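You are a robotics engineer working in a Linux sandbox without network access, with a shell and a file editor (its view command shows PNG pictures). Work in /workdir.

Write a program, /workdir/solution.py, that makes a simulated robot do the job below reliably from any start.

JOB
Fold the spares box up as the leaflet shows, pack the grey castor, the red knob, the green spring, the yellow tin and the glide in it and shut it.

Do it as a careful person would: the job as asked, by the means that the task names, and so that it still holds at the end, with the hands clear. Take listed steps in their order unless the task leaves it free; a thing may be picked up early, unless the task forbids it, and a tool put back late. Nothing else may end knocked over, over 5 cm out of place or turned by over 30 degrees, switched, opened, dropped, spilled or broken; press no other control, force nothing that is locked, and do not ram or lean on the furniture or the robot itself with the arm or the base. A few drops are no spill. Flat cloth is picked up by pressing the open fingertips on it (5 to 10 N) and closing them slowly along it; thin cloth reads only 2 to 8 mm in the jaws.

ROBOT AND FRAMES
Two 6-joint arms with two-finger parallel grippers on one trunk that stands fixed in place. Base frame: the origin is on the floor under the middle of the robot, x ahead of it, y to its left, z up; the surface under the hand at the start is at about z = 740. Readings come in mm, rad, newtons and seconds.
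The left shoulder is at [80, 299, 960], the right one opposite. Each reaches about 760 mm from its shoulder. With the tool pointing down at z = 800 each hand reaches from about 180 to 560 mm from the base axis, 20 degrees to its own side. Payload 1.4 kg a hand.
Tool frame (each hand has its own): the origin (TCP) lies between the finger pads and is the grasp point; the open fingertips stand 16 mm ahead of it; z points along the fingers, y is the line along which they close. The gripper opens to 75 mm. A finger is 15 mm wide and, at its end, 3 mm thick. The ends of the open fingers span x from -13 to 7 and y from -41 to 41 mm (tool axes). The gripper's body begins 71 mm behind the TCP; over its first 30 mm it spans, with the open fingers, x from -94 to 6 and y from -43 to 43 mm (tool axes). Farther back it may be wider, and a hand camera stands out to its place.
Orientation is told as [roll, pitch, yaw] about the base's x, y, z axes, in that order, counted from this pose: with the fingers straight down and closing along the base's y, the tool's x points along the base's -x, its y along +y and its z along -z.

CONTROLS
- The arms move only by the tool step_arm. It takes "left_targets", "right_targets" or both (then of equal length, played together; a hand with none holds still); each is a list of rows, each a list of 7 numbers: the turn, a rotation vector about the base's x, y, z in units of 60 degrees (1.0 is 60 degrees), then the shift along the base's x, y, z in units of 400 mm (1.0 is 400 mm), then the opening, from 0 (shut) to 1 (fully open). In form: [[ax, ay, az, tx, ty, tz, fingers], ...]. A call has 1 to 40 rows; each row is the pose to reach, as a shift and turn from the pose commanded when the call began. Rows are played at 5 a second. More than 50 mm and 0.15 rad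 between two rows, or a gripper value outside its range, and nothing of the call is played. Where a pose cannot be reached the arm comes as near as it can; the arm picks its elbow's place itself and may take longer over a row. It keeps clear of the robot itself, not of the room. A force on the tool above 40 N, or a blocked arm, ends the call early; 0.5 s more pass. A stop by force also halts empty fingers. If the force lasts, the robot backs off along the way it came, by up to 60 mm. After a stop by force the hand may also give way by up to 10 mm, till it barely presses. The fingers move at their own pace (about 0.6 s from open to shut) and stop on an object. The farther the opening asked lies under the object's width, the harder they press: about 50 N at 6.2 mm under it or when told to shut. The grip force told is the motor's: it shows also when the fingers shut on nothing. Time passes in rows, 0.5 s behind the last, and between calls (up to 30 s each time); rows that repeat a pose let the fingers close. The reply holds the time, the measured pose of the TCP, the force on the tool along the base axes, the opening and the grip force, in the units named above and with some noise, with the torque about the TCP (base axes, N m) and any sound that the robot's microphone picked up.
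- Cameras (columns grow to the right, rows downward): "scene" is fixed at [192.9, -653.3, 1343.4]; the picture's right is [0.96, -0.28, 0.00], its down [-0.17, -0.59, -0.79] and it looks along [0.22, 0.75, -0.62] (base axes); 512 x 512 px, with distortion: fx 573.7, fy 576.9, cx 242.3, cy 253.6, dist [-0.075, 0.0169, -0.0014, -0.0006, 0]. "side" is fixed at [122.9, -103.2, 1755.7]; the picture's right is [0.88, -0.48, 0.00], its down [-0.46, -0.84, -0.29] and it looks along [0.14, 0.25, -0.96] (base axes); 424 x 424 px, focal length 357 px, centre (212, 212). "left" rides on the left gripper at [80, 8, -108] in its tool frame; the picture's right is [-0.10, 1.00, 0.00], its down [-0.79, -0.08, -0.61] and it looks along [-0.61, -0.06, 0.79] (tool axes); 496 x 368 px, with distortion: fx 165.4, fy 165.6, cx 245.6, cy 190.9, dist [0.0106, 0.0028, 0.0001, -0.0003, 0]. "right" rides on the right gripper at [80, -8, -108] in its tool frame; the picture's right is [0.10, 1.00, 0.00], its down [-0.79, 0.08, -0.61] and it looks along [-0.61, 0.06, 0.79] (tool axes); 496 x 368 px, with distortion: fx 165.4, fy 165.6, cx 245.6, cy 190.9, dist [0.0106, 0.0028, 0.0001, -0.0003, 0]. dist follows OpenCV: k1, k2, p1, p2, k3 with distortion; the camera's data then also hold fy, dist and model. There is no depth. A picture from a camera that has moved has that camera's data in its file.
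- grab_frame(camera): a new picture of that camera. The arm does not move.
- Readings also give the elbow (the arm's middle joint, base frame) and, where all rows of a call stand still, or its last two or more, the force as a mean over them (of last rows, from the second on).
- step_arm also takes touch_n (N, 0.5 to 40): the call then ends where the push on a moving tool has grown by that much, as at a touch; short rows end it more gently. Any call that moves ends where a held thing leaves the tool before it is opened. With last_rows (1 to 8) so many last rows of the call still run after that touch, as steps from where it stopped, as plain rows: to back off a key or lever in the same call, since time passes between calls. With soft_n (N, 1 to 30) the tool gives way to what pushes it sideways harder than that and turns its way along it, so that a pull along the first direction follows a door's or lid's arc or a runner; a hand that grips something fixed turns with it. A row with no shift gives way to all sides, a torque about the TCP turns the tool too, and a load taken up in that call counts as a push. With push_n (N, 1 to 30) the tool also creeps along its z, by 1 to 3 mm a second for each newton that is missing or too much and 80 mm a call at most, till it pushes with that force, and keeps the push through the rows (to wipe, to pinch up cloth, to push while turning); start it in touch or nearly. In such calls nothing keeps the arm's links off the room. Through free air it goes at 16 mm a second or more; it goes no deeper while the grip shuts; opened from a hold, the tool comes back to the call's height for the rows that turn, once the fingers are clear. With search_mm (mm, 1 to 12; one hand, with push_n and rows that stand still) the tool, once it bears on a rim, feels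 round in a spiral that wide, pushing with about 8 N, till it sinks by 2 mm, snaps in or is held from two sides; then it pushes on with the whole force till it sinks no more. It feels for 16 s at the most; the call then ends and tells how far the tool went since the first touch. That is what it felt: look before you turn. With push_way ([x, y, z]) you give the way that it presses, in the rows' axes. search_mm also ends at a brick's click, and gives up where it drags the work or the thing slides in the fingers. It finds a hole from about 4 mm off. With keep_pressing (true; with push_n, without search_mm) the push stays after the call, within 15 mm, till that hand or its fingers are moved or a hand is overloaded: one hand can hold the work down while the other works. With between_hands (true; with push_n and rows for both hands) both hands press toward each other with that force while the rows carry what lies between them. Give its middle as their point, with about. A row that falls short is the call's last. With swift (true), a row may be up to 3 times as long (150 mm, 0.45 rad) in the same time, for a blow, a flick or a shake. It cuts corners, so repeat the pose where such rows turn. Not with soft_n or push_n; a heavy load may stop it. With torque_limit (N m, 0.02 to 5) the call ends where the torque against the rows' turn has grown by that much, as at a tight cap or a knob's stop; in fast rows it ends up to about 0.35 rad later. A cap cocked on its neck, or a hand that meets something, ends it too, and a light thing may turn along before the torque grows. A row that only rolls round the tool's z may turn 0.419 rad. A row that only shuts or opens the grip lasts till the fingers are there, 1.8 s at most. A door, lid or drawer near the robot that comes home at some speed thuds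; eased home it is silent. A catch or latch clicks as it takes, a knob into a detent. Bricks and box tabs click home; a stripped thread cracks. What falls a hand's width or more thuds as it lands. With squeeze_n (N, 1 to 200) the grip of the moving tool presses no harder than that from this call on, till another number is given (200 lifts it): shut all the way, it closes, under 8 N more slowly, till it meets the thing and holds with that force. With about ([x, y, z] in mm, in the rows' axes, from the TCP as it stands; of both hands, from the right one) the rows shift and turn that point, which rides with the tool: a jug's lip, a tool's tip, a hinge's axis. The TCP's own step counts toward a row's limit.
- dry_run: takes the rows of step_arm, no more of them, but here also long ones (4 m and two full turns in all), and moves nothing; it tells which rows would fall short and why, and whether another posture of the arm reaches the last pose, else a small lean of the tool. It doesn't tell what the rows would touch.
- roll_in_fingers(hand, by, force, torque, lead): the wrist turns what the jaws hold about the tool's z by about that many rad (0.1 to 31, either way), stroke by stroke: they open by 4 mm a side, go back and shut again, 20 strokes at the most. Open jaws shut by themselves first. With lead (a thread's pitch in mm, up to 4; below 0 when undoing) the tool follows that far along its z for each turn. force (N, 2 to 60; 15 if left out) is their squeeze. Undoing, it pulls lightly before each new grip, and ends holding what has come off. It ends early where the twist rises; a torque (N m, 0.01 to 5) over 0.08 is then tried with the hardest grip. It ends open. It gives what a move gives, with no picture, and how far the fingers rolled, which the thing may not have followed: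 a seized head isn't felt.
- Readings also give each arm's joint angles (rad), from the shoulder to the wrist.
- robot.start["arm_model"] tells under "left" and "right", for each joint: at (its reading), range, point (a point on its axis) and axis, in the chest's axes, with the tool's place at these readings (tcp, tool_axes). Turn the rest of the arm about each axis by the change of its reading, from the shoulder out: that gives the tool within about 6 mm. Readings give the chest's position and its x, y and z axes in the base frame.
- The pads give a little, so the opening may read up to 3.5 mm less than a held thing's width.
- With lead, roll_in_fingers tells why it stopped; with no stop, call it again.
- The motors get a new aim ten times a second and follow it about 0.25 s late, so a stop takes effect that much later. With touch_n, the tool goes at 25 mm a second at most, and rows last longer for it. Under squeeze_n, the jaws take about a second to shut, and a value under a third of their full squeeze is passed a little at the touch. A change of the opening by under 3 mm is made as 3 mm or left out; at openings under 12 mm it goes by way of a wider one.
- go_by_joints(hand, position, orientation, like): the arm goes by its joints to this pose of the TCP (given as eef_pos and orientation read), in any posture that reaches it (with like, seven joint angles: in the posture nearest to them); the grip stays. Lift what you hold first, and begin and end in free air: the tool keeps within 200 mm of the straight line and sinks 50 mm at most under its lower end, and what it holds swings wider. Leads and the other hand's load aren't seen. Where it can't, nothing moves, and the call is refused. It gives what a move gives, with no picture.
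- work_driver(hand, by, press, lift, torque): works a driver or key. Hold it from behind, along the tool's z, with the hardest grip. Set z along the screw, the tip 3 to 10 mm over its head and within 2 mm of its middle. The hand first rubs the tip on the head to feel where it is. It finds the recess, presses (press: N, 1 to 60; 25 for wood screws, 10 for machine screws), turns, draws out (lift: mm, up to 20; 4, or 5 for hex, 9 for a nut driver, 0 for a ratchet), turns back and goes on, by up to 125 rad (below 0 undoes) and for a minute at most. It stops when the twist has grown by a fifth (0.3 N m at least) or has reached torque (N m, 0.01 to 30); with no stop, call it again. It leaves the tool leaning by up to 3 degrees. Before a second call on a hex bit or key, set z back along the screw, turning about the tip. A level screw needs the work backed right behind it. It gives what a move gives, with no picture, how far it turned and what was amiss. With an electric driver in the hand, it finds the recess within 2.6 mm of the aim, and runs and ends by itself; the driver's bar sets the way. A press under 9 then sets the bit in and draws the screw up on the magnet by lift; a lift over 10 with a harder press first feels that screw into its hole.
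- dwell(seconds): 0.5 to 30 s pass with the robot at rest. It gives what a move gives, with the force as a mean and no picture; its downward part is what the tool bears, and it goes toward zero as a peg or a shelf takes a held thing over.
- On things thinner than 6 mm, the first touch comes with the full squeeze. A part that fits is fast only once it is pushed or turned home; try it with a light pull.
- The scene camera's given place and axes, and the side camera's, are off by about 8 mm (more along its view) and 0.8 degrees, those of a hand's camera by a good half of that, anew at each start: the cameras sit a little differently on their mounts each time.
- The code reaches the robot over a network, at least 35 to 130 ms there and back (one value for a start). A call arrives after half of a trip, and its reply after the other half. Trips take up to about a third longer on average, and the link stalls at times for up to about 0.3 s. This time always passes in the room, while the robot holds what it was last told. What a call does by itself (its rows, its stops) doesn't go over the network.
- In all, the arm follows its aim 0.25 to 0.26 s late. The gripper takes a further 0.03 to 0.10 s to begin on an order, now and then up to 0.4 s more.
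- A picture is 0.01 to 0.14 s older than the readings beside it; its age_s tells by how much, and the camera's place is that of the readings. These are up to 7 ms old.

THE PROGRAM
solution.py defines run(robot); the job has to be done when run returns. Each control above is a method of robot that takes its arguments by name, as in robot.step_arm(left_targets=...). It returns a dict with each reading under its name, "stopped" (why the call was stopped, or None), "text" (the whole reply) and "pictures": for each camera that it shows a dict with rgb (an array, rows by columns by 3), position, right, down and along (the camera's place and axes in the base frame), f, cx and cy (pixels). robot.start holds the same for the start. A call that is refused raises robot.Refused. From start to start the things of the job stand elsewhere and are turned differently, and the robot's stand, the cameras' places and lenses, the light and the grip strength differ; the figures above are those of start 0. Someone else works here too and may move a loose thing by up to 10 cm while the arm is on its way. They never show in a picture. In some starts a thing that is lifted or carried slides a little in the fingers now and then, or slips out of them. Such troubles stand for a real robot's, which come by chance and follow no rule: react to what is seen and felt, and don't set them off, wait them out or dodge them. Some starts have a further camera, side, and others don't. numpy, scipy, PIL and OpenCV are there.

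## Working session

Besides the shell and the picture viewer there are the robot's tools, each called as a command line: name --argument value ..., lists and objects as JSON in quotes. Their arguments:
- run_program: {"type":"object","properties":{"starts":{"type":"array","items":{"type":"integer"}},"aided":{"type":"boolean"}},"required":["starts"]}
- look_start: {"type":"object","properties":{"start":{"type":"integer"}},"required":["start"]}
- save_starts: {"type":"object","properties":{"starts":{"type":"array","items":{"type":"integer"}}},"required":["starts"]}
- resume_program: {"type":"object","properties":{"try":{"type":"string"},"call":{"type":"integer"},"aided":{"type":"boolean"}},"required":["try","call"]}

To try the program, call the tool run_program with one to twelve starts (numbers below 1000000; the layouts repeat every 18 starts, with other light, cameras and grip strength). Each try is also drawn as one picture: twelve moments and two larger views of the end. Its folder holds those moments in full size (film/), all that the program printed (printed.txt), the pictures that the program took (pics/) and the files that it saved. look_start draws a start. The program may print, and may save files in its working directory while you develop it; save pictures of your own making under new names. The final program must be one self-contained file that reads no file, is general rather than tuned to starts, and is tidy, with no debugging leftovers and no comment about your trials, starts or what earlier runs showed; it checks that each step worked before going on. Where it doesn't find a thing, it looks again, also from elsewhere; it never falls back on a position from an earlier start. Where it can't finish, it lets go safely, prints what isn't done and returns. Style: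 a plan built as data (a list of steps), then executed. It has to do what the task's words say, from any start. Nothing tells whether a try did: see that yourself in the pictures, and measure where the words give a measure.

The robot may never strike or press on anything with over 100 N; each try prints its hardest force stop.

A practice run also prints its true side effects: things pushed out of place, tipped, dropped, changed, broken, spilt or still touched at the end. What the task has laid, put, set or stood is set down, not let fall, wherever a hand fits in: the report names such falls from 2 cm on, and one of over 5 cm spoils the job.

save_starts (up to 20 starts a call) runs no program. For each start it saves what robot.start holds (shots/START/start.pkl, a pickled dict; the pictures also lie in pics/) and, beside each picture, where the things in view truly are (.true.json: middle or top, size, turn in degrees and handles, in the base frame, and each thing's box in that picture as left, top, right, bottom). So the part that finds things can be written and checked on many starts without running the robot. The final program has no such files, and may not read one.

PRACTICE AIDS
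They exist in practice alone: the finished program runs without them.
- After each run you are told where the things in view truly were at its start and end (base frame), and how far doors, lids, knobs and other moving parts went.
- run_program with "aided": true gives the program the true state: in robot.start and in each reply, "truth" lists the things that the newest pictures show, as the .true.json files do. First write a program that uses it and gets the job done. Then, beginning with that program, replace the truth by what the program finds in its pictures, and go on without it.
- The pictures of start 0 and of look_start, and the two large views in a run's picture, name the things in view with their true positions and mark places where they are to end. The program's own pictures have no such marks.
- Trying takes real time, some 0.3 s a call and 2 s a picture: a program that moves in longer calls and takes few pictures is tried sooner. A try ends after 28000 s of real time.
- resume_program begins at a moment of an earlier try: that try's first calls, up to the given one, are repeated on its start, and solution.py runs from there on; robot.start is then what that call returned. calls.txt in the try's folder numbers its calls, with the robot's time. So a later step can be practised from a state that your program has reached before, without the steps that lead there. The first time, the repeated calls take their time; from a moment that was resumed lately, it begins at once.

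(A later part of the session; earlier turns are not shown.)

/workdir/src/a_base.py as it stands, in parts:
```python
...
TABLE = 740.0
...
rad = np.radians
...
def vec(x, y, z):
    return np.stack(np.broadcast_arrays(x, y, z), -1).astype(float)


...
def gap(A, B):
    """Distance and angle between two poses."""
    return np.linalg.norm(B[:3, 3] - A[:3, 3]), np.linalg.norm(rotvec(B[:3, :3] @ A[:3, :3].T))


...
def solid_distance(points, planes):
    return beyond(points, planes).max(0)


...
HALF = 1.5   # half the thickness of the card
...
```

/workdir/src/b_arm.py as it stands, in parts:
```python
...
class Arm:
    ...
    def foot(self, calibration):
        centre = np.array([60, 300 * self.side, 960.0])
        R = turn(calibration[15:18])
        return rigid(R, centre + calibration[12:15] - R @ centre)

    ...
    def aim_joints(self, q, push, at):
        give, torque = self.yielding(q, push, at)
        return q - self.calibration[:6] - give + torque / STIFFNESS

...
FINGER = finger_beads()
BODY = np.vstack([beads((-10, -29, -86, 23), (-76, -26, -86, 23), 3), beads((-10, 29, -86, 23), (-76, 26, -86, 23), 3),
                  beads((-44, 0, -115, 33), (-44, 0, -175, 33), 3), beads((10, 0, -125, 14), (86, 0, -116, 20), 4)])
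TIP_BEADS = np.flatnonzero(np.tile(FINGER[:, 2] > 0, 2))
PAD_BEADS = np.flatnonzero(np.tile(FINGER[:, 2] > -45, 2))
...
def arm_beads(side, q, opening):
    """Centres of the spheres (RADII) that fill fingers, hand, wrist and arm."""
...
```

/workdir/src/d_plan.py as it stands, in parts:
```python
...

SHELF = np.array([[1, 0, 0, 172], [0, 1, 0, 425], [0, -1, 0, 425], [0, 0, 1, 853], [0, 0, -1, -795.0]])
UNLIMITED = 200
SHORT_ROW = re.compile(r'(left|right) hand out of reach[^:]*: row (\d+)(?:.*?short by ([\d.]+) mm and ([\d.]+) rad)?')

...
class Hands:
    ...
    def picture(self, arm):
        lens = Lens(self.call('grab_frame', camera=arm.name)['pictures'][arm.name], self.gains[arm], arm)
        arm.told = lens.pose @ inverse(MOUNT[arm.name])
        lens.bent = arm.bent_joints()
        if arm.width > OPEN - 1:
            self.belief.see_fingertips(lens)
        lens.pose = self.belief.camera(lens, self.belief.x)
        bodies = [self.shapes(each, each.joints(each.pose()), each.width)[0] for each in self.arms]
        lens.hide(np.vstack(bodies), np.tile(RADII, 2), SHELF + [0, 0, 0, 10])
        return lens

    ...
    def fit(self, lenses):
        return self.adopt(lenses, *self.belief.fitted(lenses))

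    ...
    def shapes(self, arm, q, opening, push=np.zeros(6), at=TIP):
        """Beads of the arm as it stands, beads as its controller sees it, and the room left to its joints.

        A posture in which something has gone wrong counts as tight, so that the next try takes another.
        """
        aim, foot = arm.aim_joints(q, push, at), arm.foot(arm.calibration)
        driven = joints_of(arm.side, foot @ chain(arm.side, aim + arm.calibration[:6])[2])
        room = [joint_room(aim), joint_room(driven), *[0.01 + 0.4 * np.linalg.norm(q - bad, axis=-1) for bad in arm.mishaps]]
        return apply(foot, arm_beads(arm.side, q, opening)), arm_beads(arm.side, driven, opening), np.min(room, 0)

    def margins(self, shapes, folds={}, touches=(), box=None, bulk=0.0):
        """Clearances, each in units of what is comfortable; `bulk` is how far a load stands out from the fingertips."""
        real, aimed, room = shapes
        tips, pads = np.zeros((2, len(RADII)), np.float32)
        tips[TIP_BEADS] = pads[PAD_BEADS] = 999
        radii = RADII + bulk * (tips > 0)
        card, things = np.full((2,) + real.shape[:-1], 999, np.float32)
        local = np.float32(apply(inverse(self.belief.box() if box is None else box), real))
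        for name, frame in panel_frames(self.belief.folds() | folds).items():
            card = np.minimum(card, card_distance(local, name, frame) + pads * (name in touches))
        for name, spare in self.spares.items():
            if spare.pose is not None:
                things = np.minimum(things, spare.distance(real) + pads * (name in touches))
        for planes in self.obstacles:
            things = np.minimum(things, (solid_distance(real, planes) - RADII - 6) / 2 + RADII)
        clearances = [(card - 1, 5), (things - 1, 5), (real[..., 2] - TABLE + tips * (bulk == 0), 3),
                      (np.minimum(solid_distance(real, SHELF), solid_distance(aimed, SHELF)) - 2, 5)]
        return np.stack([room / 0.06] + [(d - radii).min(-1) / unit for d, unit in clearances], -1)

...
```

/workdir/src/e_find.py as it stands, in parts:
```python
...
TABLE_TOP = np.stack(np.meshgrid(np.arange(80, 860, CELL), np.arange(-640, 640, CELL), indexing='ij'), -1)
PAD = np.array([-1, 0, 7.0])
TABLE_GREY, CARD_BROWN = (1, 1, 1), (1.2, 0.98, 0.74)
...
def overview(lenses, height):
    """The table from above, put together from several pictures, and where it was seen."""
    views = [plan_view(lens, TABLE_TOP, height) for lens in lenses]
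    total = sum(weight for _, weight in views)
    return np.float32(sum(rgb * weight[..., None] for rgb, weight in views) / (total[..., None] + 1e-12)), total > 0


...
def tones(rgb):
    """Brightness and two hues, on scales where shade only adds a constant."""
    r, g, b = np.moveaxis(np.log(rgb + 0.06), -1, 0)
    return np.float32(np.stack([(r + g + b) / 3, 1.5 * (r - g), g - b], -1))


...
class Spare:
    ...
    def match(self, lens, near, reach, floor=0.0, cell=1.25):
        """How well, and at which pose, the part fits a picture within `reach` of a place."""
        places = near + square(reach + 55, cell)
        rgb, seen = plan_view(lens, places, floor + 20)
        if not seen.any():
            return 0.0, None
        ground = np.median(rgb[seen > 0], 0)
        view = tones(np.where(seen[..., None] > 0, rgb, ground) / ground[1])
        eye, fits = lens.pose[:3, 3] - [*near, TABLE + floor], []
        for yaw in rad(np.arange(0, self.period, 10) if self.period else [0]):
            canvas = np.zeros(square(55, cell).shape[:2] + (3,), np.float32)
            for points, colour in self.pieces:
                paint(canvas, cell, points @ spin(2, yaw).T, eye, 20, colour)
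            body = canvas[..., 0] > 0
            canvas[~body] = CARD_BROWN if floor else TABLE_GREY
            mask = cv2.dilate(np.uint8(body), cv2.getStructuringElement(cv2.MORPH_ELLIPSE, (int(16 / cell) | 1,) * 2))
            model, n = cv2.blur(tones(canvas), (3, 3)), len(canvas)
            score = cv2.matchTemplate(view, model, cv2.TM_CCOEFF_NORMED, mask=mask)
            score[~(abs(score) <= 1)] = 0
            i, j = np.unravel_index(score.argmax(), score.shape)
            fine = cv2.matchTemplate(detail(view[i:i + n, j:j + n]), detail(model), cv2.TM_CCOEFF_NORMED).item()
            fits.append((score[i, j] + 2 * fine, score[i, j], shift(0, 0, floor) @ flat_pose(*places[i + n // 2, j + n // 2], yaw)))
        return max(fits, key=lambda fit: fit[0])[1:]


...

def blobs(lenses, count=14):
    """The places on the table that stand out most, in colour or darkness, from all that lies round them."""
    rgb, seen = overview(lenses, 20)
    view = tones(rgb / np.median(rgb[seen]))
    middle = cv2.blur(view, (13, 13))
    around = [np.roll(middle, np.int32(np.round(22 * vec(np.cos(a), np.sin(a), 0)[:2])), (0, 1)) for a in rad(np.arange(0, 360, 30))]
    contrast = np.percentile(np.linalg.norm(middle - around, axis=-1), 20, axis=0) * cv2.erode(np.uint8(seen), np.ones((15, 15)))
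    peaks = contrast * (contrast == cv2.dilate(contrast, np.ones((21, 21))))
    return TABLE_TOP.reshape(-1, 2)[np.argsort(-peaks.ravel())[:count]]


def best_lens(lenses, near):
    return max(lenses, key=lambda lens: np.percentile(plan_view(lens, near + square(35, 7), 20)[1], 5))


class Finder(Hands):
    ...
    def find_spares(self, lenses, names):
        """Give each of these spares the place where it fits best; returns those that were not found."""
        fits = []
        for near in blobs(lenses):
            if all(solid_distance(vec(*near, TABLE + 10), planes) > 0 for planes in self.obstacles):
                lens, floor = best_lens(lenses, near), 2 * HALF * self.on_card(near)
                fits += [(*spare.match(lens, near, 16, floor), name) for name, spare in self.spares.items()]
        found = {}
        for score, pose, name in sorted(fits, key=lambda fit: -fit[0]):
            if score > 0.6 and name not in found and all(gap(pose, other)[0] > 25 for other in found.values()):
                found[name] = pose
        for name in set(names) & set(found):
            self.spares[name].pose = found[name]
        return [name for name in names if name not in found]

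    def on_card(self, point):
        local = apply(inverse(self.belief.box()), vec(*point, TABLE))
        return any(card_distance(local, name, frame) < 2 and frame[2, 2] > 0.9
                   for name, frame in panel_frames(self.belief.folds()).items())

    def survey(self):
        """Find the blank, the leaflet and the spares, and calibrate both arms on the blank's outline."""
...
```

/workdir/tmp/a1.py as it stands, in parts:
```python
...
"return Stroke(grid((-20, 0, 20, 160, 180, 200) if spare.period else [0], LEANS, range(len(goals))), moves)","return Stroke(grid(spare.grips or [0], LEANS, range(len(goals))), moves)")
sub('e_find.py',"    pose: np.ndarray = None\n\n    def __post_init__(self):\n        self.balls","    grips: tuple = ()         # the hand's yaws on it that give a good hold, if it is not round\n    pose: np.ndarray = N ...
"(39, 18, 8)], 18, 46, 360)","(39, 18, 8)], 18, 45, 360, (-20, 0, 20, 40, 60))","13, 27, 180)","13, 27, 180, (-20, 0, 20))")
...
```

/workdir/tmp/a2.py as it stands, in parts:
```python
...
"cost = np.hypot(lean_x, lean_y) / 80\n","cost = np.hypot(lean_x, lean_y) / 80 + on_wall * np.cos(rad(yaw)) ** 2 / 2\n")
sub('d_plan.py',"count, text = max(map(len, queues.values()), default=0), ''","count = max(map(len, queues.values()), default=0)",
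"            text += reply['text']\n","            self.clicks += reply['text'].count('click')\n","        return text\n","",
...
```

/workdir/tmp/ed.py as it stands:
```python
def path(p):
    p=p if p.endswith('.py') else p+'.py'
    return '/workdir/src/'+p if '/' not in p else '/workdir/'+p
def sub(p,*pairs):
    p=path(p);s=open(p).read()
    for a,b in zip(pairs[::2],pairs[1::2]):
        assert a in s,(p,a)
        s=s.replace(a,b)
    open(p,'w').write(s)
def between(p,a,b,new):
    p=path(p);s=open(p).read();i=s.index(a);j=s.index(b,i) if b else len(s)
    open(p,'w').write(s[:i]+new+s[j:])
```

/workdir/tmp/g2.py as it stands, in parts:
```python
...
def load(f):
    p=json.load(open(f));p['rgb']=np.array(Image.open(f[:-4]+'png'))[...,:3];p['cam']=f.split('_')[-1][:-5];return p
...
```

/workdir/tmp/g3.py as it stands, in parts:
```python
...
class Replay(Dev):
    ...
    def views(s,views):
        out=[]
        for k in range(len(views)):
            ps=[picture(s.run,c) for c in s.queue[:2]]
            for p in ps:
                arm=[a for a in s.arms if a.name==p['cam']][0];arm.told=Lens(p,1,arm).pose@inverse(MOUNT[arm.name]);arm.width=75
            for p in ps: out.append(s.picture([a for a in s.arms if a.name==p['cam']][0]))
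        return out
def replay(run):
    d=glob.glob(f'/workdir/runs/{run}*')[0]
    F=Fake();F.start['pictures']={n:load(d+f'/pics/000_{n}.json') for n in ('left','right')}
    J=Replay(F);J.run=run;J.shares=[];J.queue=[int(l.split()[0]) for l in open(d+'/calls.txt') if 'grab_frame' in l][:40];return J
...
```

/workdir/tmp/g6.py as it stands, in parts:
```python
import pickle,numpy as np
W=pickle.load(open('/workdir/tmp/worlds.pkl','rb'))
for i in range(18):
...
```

```bash
cd /workdir/tmp; export OMP_NUM_THREADS=1 OPENBLAS_NUM_THREADS=1; python3 - <<'E'
from ed import *
sub('d_plan.py','''[[1, 0, 0, 172], [0, 1, 0, 425], [0, -1, 0, 425], [0, 0, 1, 853], [0, 0, -1, -795.0]])''','''[[1, 0, 0, 170], [0, 1, 0, 436], [0, -1, 0, 436], [0, 0, 1, 853], [0, 0, -1, -790.0]])''',
'RADII, 2), SHELF + [0, 0, 0, 10])','RADII, 2), SHELF)',
'''        aim, foot = arm.aim_joints(q, push, at), arm.foot(arm.calibration)''','''        aim, foot = arm.aim_joints(q, push, at), arm.foot(arm.calibration)''',
'arm_beads(arm.side, driven, opening), np.min','arm_beads(arm.side, aim, opening), np.min',
'''        clearances = [(card - 1, 5), (things - 1, 5), (real[..., 2] - TABLE + tips * (bulk == 0), 3),
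                      (np.minimum(solid_distance(real, SHELF), solid_distance(aimed, SHELF)) - 2, 5)]
''','''        body = np.minimum(solid_distance(real, SHELF), solid_distance(aimed, SHELF))
        body[..., :HAND] = np.minimum(body, np.hypot(aimed[..., 0] - 66, abs(aimed[..., 1]) - 300) - SHOULDER)[..., :HAND]
        clearances = [(card - 1, 5), (things - 1, 5), (real[..., 2] - TABLE + tips * (bulk == 0), 3), (body - 2, 5)]
''','UNLIMITED = 200\n','SHOULDER = 62  # radius of an arm\'s foot on the shelf\nUNLIMITED = 200\n')
sub('b_arm.py','TIP_BEADS = ','HAND = 2 * len(FINGER) + len(BODY)\nTIP_BEADS = ')
between('e_find.py','def blobs(','def best_lens','''def blobs(lenses, obstacles, count=14):
    """The places on the table that stand out most, in colour, darkness or pattern, from all that lies round them."""
    rgb, seen = overview(lenses, 20)
    rgb[~seen] = ground = np.median(rgb[seen], 0)
    view = tones(rgb / ground[1])
    middle = cv2.blur(np.dstack([view, 3 * abs(view - cv2.blur(view, (9, 9)))[..., 0]]), (15, 15))
    around = [np.roll(middle, np.int32(np.round(22 * vec(np.cos(a), np.sin(a), 0)[:2])), (0, 1)) for a in rad(np.arange(0, 360, 30))]
    contrast = np.percentile(np.linalg.norm(middle - around, axis=-1), 20, axis=0) * seen * (TABLE_TOP[..., 0] < FAR_EDGE)
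    for planes in obstacles:
        contrast *= solid_distance(vec(*TABLE_TOP.T, TABLE + 10), planes).T > 0
    peaks = contrast * (contrast == cv2.dilate(contrast, np.ones((21, 21))))
    return TABLE_TOP.reshape(-1, 2)[np.argsort(-peaks.ravel())[:count]]


''')
sub('e_find.py','''        for near in blobs(lenses):
            if all(solid_distance(vec(*near, TABLE + 10), planes) > 0 for planes in self.obstacles):
                lens, floor = best_lens(lenses, near), 2 * HALF * self.on_card(near)
                fits += [(*spare.match(lens, near, 16, floor), name) for name, spare in self.spares.items()]
''','''        for near in blobs(lenses, self.obstacles):
            lens, floor = best_lens(lenses, near), 2 * HALF * self.on_card(near)
            fits += [(*spare.match(lens, near, 24, floor), name) for name, spare in self.spares.items()]
''','PAD = np.array','FAR_EDGE = 770\nPAD = np.array',
'''            fits.append((score[i, j] + 2 * fine,''','''            self.extra=getattr(self,'extra',{});self.extra[score[i,j]]=(fine,np.linalg.norm(view[i:i+n,j:j+n][mask>0].std(0))/np.linalg.norm(model[mask>0].std(0)))
            fits.append((score[i, j] + 2 * fine,''')
E
cat > g10.py <<'E'
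from g3 import *
W=pickle.load(open('/workdir/tmp/worlds.pkl','rb'))
out=[]
for d in sorted(glob.glob('/workdir/runs/06[678]_*'))[int(sys.argv[1])::2]:
    run=d.split('/')[-1];w=W[int(d.split('start')[1])%18]
    try:
        J=replay(run);got=[];J.seek=lambda n,l:got.extend(l);J.survey()
    except Exception as e: print(run,'x',e);continue
    sets=[got]
    if J.queue[:6]==[27,28,31,32,35,36]:
        more=J.views(J.MORE_VIEWS);J.fit(more);sets.append(got+more)
    for got in sets:
        hit={}
        for k,near in enumerate(blobs(got,J.obstacles)):
            lens=best_lens(got,near)
            for n,sp in J.spares.items():
                s,p=sp.match(lens,near,24,3*J.on_card(near))
                if p is None: continue
                on=[m for m,T in w['spares'].items() if gap(p,T)[0]<30]
                kind='true' if gap(p,w['spares'][n])[0]<9 else 'other' if on else 'none'
                out.append((run,len(got),k,n,kind,s,*sp.extra[s],I(p[:2,3]),np.linalg.norm(near-p[:2,3])))
                if kind=='true': hit.setdefault(n,k)
        print(run,len(got),'%.2f'%min(J.shares),hit.values(),[n for n in J.spares if n not in hit],flush=True)
pickle.dump(out,open(f'g10_{sys.argv[1]}.pkl','wb'))
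E
(python3 g10.py 0 > o0.txt 2>&1 & python3 g10.py 1 > o1.txt 2>&1; wait); cat o0.txt o1.txt
```

```text
066_start21 x [Errno 2] No such file or directory: '/workdir/runs/066_start21/pics/000_left.json'
067_start37 6 0.88 dict_values([0, 1, 2, 3, 4]) []
067_start39 6 0.79 dict_values([0, 1, 2, 3, 4]) []
067_start42 6 0.85 dict_values([0, 1, 2, 7]) ['grey castor']
067_start42 12 0.85 dict_values([0, 1, 2, 6, 7]) []
067_start45 6 0.86 dict_values([0, 1, 2, 4, 6]) []
067_start49 6 0.64 dict_values([0, 1, 2, 4, 7]) []
067_start52 6 0.86 dict_values([0, 1, 4, 6, 8]) []
068_start55 6 0.93 dict_values([0, 1, 2, 3, 4]) []
068_start58 6 0.86 dict_values([0, 1, 4, 5, 7]) []
068_start62 6 0.82 dict_values([0, 1, 2, 6, 8]) []
068_start65 6 0.90 dict_values([0, 1, 3, 6, 7]) []
068_start65 12 0.90 dict_values([0, 1, 3, 9]) ['grey castor']
068_start68 6 0.95 dict_values([0, 1, 2, 3, 4]) []
068_start68 12 0.95 dict_values([0, 1, 2, 3, 5]) []
068_start71 6 0.87 dict_values([2, 4, 5, 6]) ['red knob']
068_start71 12 0.87 dict_values([0, 2, 3, 5, 10]) []
067_start36 6 0.94 dict_values([0, 1, 2, 3, 4]) []
067_start38 6 0.93 dict_values([0, 1, 3, 4]) ['green spring']
067_start38 12 0.93 dict_values([0, 1, 2, 5, 13]) []
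067_start41 6 0.90 dict_values([0, 1, 2, 3, 4]) []
067_start43 6 0.51 dict_values([0, 1, 2, 3, 5]) []
067_start46 6 0.88 dict_values([0, 2, 3, 4]) ['green spring']
067_start46 12 0.88 dict_values([0, 1, 2, 4, 5]) []
067_start50 6 0.89 dict_values([0, 1, 2, 3, 5]) []
068_start54 6 0.92 dict_values([0, 1, 2, 3, 5]) []
068_start54 12 0.92 dict_values([0, 1, 2, 5, 8]) []
068_start57 6 0.78 dict_values([0, 1, 2, 3, 4]) []
068_start57 12 0.78 dict_values([0, 1, 2, 4, 10]) []
068_start59 6 0.90 dict_values([0, 1, 2, 3, 4]) []
068_start64 6 0.89 dict_values([0, 1, 2, 4, 6]) []
068_start64 12 0.89 dict_values([0, 1, 2, 3, 4]) []
068_start66 6 0.89 dict_values([0, 1, 2, 5, 7]) []
068_start69 6 0.69 dict_values([0, 1, 2, 4, 13]) []
```

```bash
cd /workdir; wc -l src/*.py; cat src/e_find.py
```

```text
   217 src/a_base.py
   235 src/b_arm.py
   267 src/c_sight.py
   287 src/d_plan.py
   324 src/e_find.py
   417 src/e_move.py
   350 src/f_fold.py
   178 src/g_lid.py
   231 src/h_job.py
  2506 total
from d_plan import *
# ---------------------------------------------------------------- finding things on the table

CELL = 2.0
TABLE_TOP = np.stack(np.meshgrid(np.arange(80, 860, CELL), np.arange(-640, 640, CELL), indexing='ij'), -1)
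FAR_EDGE = 770
PAD = np.array([-1, 0, 7.0])
TABLE_GREY, CARD_BROWN = (1, 1, 1), (1.2, 0.98, 0.74)
LEAFLET_HALF, LEAFLET_LEAN = 210, rad(30)
LEAFLET = np.array([[-np.cos(LEAFLET_LEAN), 0, np.sin(LEAFLET_LEAN), 0], [1, 0, 0, 200], [0, 0, 1, 270],
                    [0, 1, 0, LEAFLET_HALF], [0, -1, 0, LEAFLET_HALF]])


def square(half, cell):
    return np.stack(np.meshgrid(*[np.arange(-(half // cell), half // cell + 1) * cell] * 2, indexing='ij'), -1)


def plan_view(lens, places, height):
    """The picture as it falls on these places of a level plane over the table, and how well each is seen."""
    points = apply(inverse(lens.pose), vec(places[..., 0], places[..., 1], TABLE + height))
    return sample(lens.image, lens.pixels(points)), lens.shows(points, 2) * (300 / np.linalg.norm(points, axis=-1)) ** 6


def overview(lenses, height):
    """The table from above, put together from several pictures, and where it was seen."""
    views = [plan_view(lens, TABLE_TOP, height) for lens in lenses]
    total = sum(weight for _, weight in views)
    return np.float32(sum(rgb * weight[..., None] for rgb, weight in views) / (total[..., None] + 1e-12)), total > 0


def paint(canvas, cell, points, eye, height, colour):
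    """Fill the outline of a convex body as it falls, seen from `eye`, on a plan view centred on the origin."""
    fallen = eye + (points - eye) * (eye[2] - height) / np.maximum(eye[2] - points[:, 2:], 20)
    cv2.fillConvexPoly(canvas, cv2.convexHull(np.int32(8 * (fallen[:, 1::-1] / cell + len(canvas) // 2))), colour, shift=3)


def best_match(pairs, turns):
    """Where, and how turned, patterns gather most from their views of the table: the share and (x, y, turn)."""
    best = -np.inf, None
    for angle in turns:
        score = 0
        for evidence, pattern in pairs:
            M = cv2.getRotationMatrix2D((len(pattern) // 2,) * 2, np.degrees(angle), 1)
            score += cv2.filter2D(np.float32(evidence[::2, ::2]), -1, cv2.warpAffine(pattern, M, pattern.shape),
                                  borderType=cv2.BORDER_CONSTANT) / abs(pattern).sum() / len(pairs)
        if score.max() > best[0]:
            best = score.max(), np.r_[TABLE_TOP[::2, ::2].reshape(-1, 2)[score.argmax()], angle]
    return best


def card_evidence(rgb, seen):
    return np.clip((0.12 - abs(warmth(rgb) - 0.25)) / 0.04, -1, 1) * (seen > 0)


def card_mask(eye, folds, cell):
    """Where the card falls on the table, seen from a point in the box frame."""
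    card = np.zeros((2 * int(380 // cell) + 1,) * 2, np.float32)
    for name, frame in panel_frames(folds).items():
        paint(card, cell, apply(frame, vec(*PANELS[name].corners.T, 0)), eye, 2, 1)
    return card


def card_pattern(eye, folds):
    """The card (1) and the table round it (-1)."""
    card = card_mask(eye, folds, 2 * CELL)
    return 2 * card - cv2.dilate(card, np.ones((15, 15)))


def find_leaflet(lenses):
    """The pose of the middle of the leaflet's foot, a bright edge of known length, or None."""
    rgb, seen = overview(lenses, 0)
    light = cv2.blur(rgb[..., 1] + rgb[..., 2] / 2, (3, 3))
    step = np.roll(light, -2, 0) / (np.roll(light, 2, 0) + 1)
    evidence = np.clip((step - 1.15) / 0.2, 0, 1) * np.roll(seen & (warmth(rgb) < 0.14), 3, 0)
    x, y = np.moveaxis(abs(square(LEAFLET_HALF + 60, 2 * CELL)), -1, 0)
    share, found = best_match([(evidence, np.float32((x < 1) * np.where(y < LEAFLET_HALF, 1, -1)))], rad(np.arange(-40, 41)))
    return flat_pose(*found) if share > 0.4 else None


def rings(*sizes):
    """Points of level circles, each given by its radius and height."""
    angles = rad(np.arange(0, 360, 18))
    return np.vstack([vec(r * np.cos(angles), r * np.sin(angles), z) for r, z in sizes])


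def rod(radius, start, stop, y, z):
    return rings((radius, start), (radius, stop))[:, ::-1] + [0, y, z]


def tones(rgb):
    """Brightness and two hues, on scales where shade only adds a constant."""
    r, g, b = np.moveaxis(np.log(rgb + 0.06), -1, 0)
    return np.float32(np.stack([(r + g + b) / 3, 1.5 * (r - g), g - b], -1))


def detail(view):
    """The fine pattern of a view in tones, with the hues stressed."""
    return (view - cv2.blur(view, (13, 13))) * np.float32([1, 3, 3])


@dataclass
class Spare:
    """A part to be packed: its coloured convex pieces, painted in this order, and where it lies."""
    pieces: list
    balls: list               # (x, y, radius) of upright cylinders that hold it
    grip_height: float
    width: float
    period: float = 0.0       # the turn in degrees after which it looks the same; 0 if it is round
    grips: tuple = ()         # the hand's yaws on it that give a good hold, if it is not round
    pose: np.ndarray = None
    relayed: bool = False     # whether it was brought nearer for packing

    def __post_init__(self):
        self.grips = (*self.grips, *np.add(self.grips, 180))
        self.balls = np.array(self.balls, float)
        self.top = max(points[:, 2].max() for points, _ in self.pieces)

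    def grasp(self, yaw, lean):
        return place(spin(2, rad(yaw)) @ hand(0, lean), self.grip_height * UP, PAD)

    def distance(self, points):
        x, y, z = beyond(points, moved(np.eye(3, 4), self.pose))
        beside = np.min([np.sqrt((x - a) ** 2 + (y - b) ** 2) - radius for a, b, radius in self.balls], 0)
        return np.sqrt(np.maximum(beside, 0) ** 2 + np.maximum(z - self.top, 0) ** 2)

    def match(self, lens, near, reach, floor=0.0, cell=1.25):
        """How well, and at which pose, the part fits a picture within `reach` of a place."""
        places = near + square(reach + 55, cell)
        rgb, seen = plan_view(lens, places, floor + 20)
        if not seen.any():
            return 0.0, None
        ground = np.median(rgb[seen > 0], 0)
        view = tones(np.where(seen[..., None] > 0, rgb, ground) / ground[1])
        eye, fits = lens.pose[:3, 3] - [*near, TABLE + floor], []
        for yaw in rad(np.arange(0, self.period, 10) if self.period else [0]):
            canvas = np.zeros(square(55, cell).shape[:2] + (3,), np.float32)
            for points, colour in self.pieces:
                paint(canvas, cell, points @ spin(2, yaw).T, eye, 20, colour)
            body = canvas[..., 0] > 0
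            canvas[~body] = CARD_BROWN if floor else TABLE_GREY
            mask = cv2.dilate(np.uint8(body), cv2.getStructuringElement(cv2.MORPH_ELLIPSE, (int(16 / cell) | 1,) * 2))
            model, n = cv2.blur(tones(canvas), (3, 3)), len(canvas)
            score = cv2.matchTemplate(view, model, cv2.TM_CCOEFF_NORMED, mask=mask)
            score[~(abs(score) <= 1)] = 0
            i, j = np.unravel_index(score.argmax(), score.shape)
            fine = cv2.matchTemplate(detail(view[i:i + n, j:j + n]), detail(model), cv2.TM_CCOEFF_NORMED).item()
            self.extra=getattr(self,'extra',{});self.extra[score[i,j]]=(fine,np.linalg.norm(view[i:i+n,j:j+n][mask>0].std(0))/np.linalg.norm(model[mask>0].std(0)))
            fits.append((score[i, j] + 2 * fine, score[i, j], shift(0, 0, floor) @ flat_pose(*places[i + n // 2, j + n // 2], yaw)))
        return max(fits, key=lambda fit: fit[0])[1:]


def make_spares():
    dark, metal, hood = (0.36, 0.36, 0.38), (1.15, 1.1, 0.95), rings((22.5, 8), (22.5, 25))
    castor = [(rings((20.5, 0), (20.5, 15)), (0.85, 0.85, 0.88)), (rings((17, 15), (17, 25)), (0.15, 0.15, 0.16)),
              (hood[hood[:, 0] > -3], (0.28, 0.28, 0.29)), (rod(6.5, 0, 25, 14, 23), (0.28, 0.28, 0.29)),
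              (rod(4, 32, 46, 14, 23), (1.6, 1.55, 1.4)), (rings((19.7, 27), (19.7, 38)), (1.25, 1.25, 1.3)),
              (rings((14.6, 38)), (0.28, 0.28, 0.29))]
    return {'grey castor': Spare(castor, [(0, 1, 22), (24, 15.5, 8), (43, 15.5, 7)], 18, 44, 360, (-20, 0, 20, 40, 60)),
            'red knob': Spare([(rings((21.5, 0), (21.5, 32)), (1.4, 0.38, 0.33))], [(0, 0, 22)], 16, 43),
            'green spring': Spare([(rod(13.5, -18, 18, 0, 13.5), (0.3, 0.66, 0.34))], [(-7, 0, 16), (7, 0, 16)], 13, 27, 180, (-20, 0, 20)),
            'yellow tin': Spare([(rings((23.5, 0), (23.5, 22)), (1.45, 1.1, 0.3))], [(0, 0, 24)], 12, 47),
            'glide': Spare([(rings((21, 0), (21, 6), (8, 17)), dark), (rings((5, 18), (5, 40)), metal)], [(0, 0, 21)], 30, 10)}


def blobs(lenses, obstacles, count=14):
    """The places on the table that stand out most, in colour, darkness or pattern, from all that lies round them."""
    rgb, seen = overview(lenses, 20)
    rgb[~seen] = ground = np.median(rgb[seen], 0)
    view = tones(rgb / ground[1])
    middle = cv2.blur(np.dstack([view, 3 * abs(view - cv2.blur(view, (9, 9)))[..., 0]]), (15, 15))
    around = [np.roll(middle, np.int32(np.round(22 * vec(np.cos(a), np.sin(a), 0)[:2])), (0, 1)) for a in rad(np.arange(0, 360, 30))]
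    contrast = np.percentile(np.linalg.norm(middle - around, axis=-1), 20, axis=0) * seen * (TABLE_TOP[..., 0] < FAR_EDGE)
    for planes in obstacles:
        contrast *= solid_distance(vec(*TABLE_TOP.T, TABLE + 10), planes).T > 0
    peaks = contrast * (contrast == cv2.dilate(contrast, np.ones((21, 21))))
    return TABLE_TOP.reshape(-1, 2)[np.argsort(-peaks.ravel())[:count]]


def best_lens(lenses, near):
    return max(lenses, key=lambda lens: np.percentile(plan_view(lens, near + square(35, 7), 20)[1], 5))


class Finder(Hands):
    """Looking at the table."""

    FIRST_VIEWS = [((295, 300, 930), 0, 0), ((400, 200, 1020), -10, 14), ((380, 170, 960), -65, 0)]
    MORE_VIEWS = [((430, 370, 990), 0, 20), ((270, 430, 930), 45, 0), ((310, 130, 960), -20, 0)]
    CLOSE_VIEWS = [((350, 150, 880), 0, 0), ((320, 170, 840), -50, 0), ((340, 180, 825), 10, 20)]

    def views(self, views):
        """Pictures by both hands; a view is the left fingertips' place, yaw and lean, mirrored for the right."""
        lenses = []
        for point, yaw, lean in views:
            goals = {arm: place(hand(yaw * arm.side, lean), np.multiply(point, [1, arm.side, 1])) for arm in self.arms}
            ready = [arm for arm in self.arms if self.margins(self.shapes(arm, arm.joints(goals[arm]), OPEN)).min() > 0.8]
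            for arm in 2 * sorted(ready, key=lambda arm: arm.side * arm.plan[1, 3]):
                if gap(arm.plan, goals[arm])[0] > 15 or arm.opening < OPEN:
                    self.travel(arm, goals[arm], OPEN).wait(2)
                    self.play()
            lenses += map(self.picture, ready)
        return lenses

    def place_leaflet(self):
        """Find the leaflet in the first pictures, with the cameras as they are now calibrated."""
        for lens in self.first_lenses:
            lens.pose = self.belief.camera(lens, self.belief.x)
        leaflet = find_leaflet(self.first_lenses)
        self.obstacles = [] if leaflet is None else [moved(LEAFLET, leaflet)]

    def find_blank(self, lenses):
        flat = card_pattern(1e4 * UP, {})
        share, found = best_match([(card_evidence(*overview(lenses, 2)), flat)], rad(np.arange(-180, 180, 4)))
        self.belief.expect(Belief.PLACE, found, [15, 15, 0.06])
        self.belief.expect_folds(dict.fromkeys(CREASES, 0), 0.3)
        return share > 0.35 and self.fit(lenses)

    def find_spares(self, lenses, names):
        """Give each of these spares the place where it fits best; returns those that were not found."""
        fits = []
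        for near in blobs(lenses, self.obstacles):
            lens, floor = best_lens(lenses, near), 2 * HALF * self.on_card(near)
            fits += [(*spare.match(lens, near, 24, floor), name) for name, spare in self.spares.items()]
        found = {}
        for score, pose, name in sorted(fits, key=lambda fit: -fit[0]):
            if score > 0.6 and name not in found and all(gap(pose, other)[0] > 25 for other in found.values()):
                found[name] = pose
        for name in set(names) & set(found):
            self.spares[name].pose = found[name]
        return [name for name in names if name not in found]

    def on_card(self, point):
        local = apply(inverse(self.belief.box()), vec(*point, TABLE))
        return any(card_distance(local, name, frame) < 2 and frame[2, 2] > 0.9
                   for name, frame in panel_frames(self.belief.folds()).items())

    def survey(self):
        """Find the blank, the leaflet and the spares, and calibrate both arms on the blank's outline."""
        self.spares, self.obstacles, lenses = make_spares(), [], self.views(self.FIRST_VIEWS)
        if not self.find_blank(lenses):
            lenses += self.views(self.MORE_VIEWS)
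            if not self.find_blank(lenses):
                raise Trouble('the blank was not found')
        outline = apply(self.belief.box(), edge_points(panel_frames({})))
        self.first_edge, self.middle = outline[:, 0].min(), outline[:, 1].mean()
        self.first_lenses = lenses
        self.place_leaflet()
        for lens in self.views(self.CLOSE_VIEWS):
            self.fit([lens])
        self.place_leaflet()
        self.seek(list(self.spares), lenses)

    def seek(self, names, lenses):
        if self.find_spares(lenses, names):
            more = self.views(self.MORE_VIEWS)
            self.fit(more)
            if missing := self.find_spares(lenses + more, names):
                raise Trouble('not found: ' + ', '.join(missing))

    def likeliest(self, lenses, guesses):
        """Of these guesses at some creases and the present belief, the one that best explains where card is seen."""
        box, places, folds = self.belief.box(), square(380, CELL), self.belief.folds()
        places = apply(box, vec(places[..., 0], places[..., 1], 0))[..., :2]
        guesses = [{name: folds[name] for name in guesses[0]}, *guesses]
        scores = 15.0 * (np.arange(len(guesses)) == 0)
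        for lens in lenses:
            evidence = card_evidence(*plan_view(lens, places, 2))
            eye = apply(inverse(box), lens.pose[:3, 3])
            scores += [np.sum(evidence * card_mask(eye, folds | guess, CELL)) for guess in guesses]
        return guesses[scores.argmax()]

    def telling_views(self, arm, creases):
        """Poses of a hand, first those from which the card's outline tells most about these creases."""
        box, folds = self.belief.box(), self.belief.folds()
        x, y, z, yaw = grid(range(-160, 161, 80), range(-160, 321, 80), (120, 190), range(-135, 181, 45)).T
        poses = box @ place(hand(yaw), vec(x, y, z))
        poses = poses[(joint_room(arm.joints(poses)) > 0.15) & (poses[:, 1, 3] * arm.side > -120)]
        poses = poses[self.clearances(arm, arm.joints(poses), 0).min(1) > 2.5]
        frames, lens, worth = panel_frames(folds), self.sights[arm], []
        points = np.array([edge_points(panel_frames(folds | bent)) for bent in ({}, *[{c: folds[c] + 1} for c in creases])])
        for pose in poses:
            V = inverse(pose @ MOUNT[arm.name]) @ box
            index, pixels, normals = silhouette(lens, {name: V @ T for name, T in frames.items()}, 3)
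            motion = np.sum((lens.pixels(apply(V, points[1:, index])) - pixels) * normals, -1)
            worth.append(np.log(len(index) + 1) + np.sum(np.log(abs(motion).sum(1) + 0.5) / np.arange(1, len(creases) + 1)))
        return poses[np.argsort(worth)[::-1]]

    def view_box(self, creases):
        """A telling picture by each hand, while the other keeps out of the way."""
        lenses = []
        for arm in sorted(self.arms, key=lambda arm: arm.side * arm.plan[1, 3]):
            self.park(self.other(arm))
            for pose in self.telling_views(arm, creases)[:1]:
                self.travel(arm, pose, 0).wait(2)
                self.play()
                lenses.append(self.picture(arm))
        return lenses

    def inspect(self, doubts=()):
        """Look at the box with both hands: where it lies now, and which guess of each list of doubts holds."""
        prior = self.belief
        for least in (0.6, 0.45):
            lenses = self.view_box([name for guesses in doubts for name in guesses[0]]) if least > 0.5 else self.views(self.FIRST_VIEWS)
            fits = []
            for lost in (False, True):
                self.belief = copy.deepcopy(prior)
                if lost:
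                    self.find_box(lenses)
                for guesses in doubts * min(len(doubts), 2):
                    self.belief.expect_folds(self.likeliest(lenses, guesses), 4)
                fits.append(self.belief.fitted(lenses))
                if fits[-1][0] > 0.75:
                    break
            self.belief = prior
            if self.adopt(lenses, *max(fits, key=lambda fit: fit[0]), least):
                return
        raise Trouble('the box does not look as it should')

    def find_box(self, lenses):
        for spread in (40, 8):
            to_box = inverse(self.belief.box())
            pairs = [(card_evidence(*plan_view(lens, TABLE_TOP, 2)),
                      card_pattern(apply(to_box, lens.pose[:3, 3]), self.belief.folds())) for lens in lenses]
            _, found = best_match(pairs, self.belief.x[2] + rad(np.linspace(-spread, spread, 17)))
            self.belief.expect(Belief.PLACE, found, [7, 7, 0.04])
```

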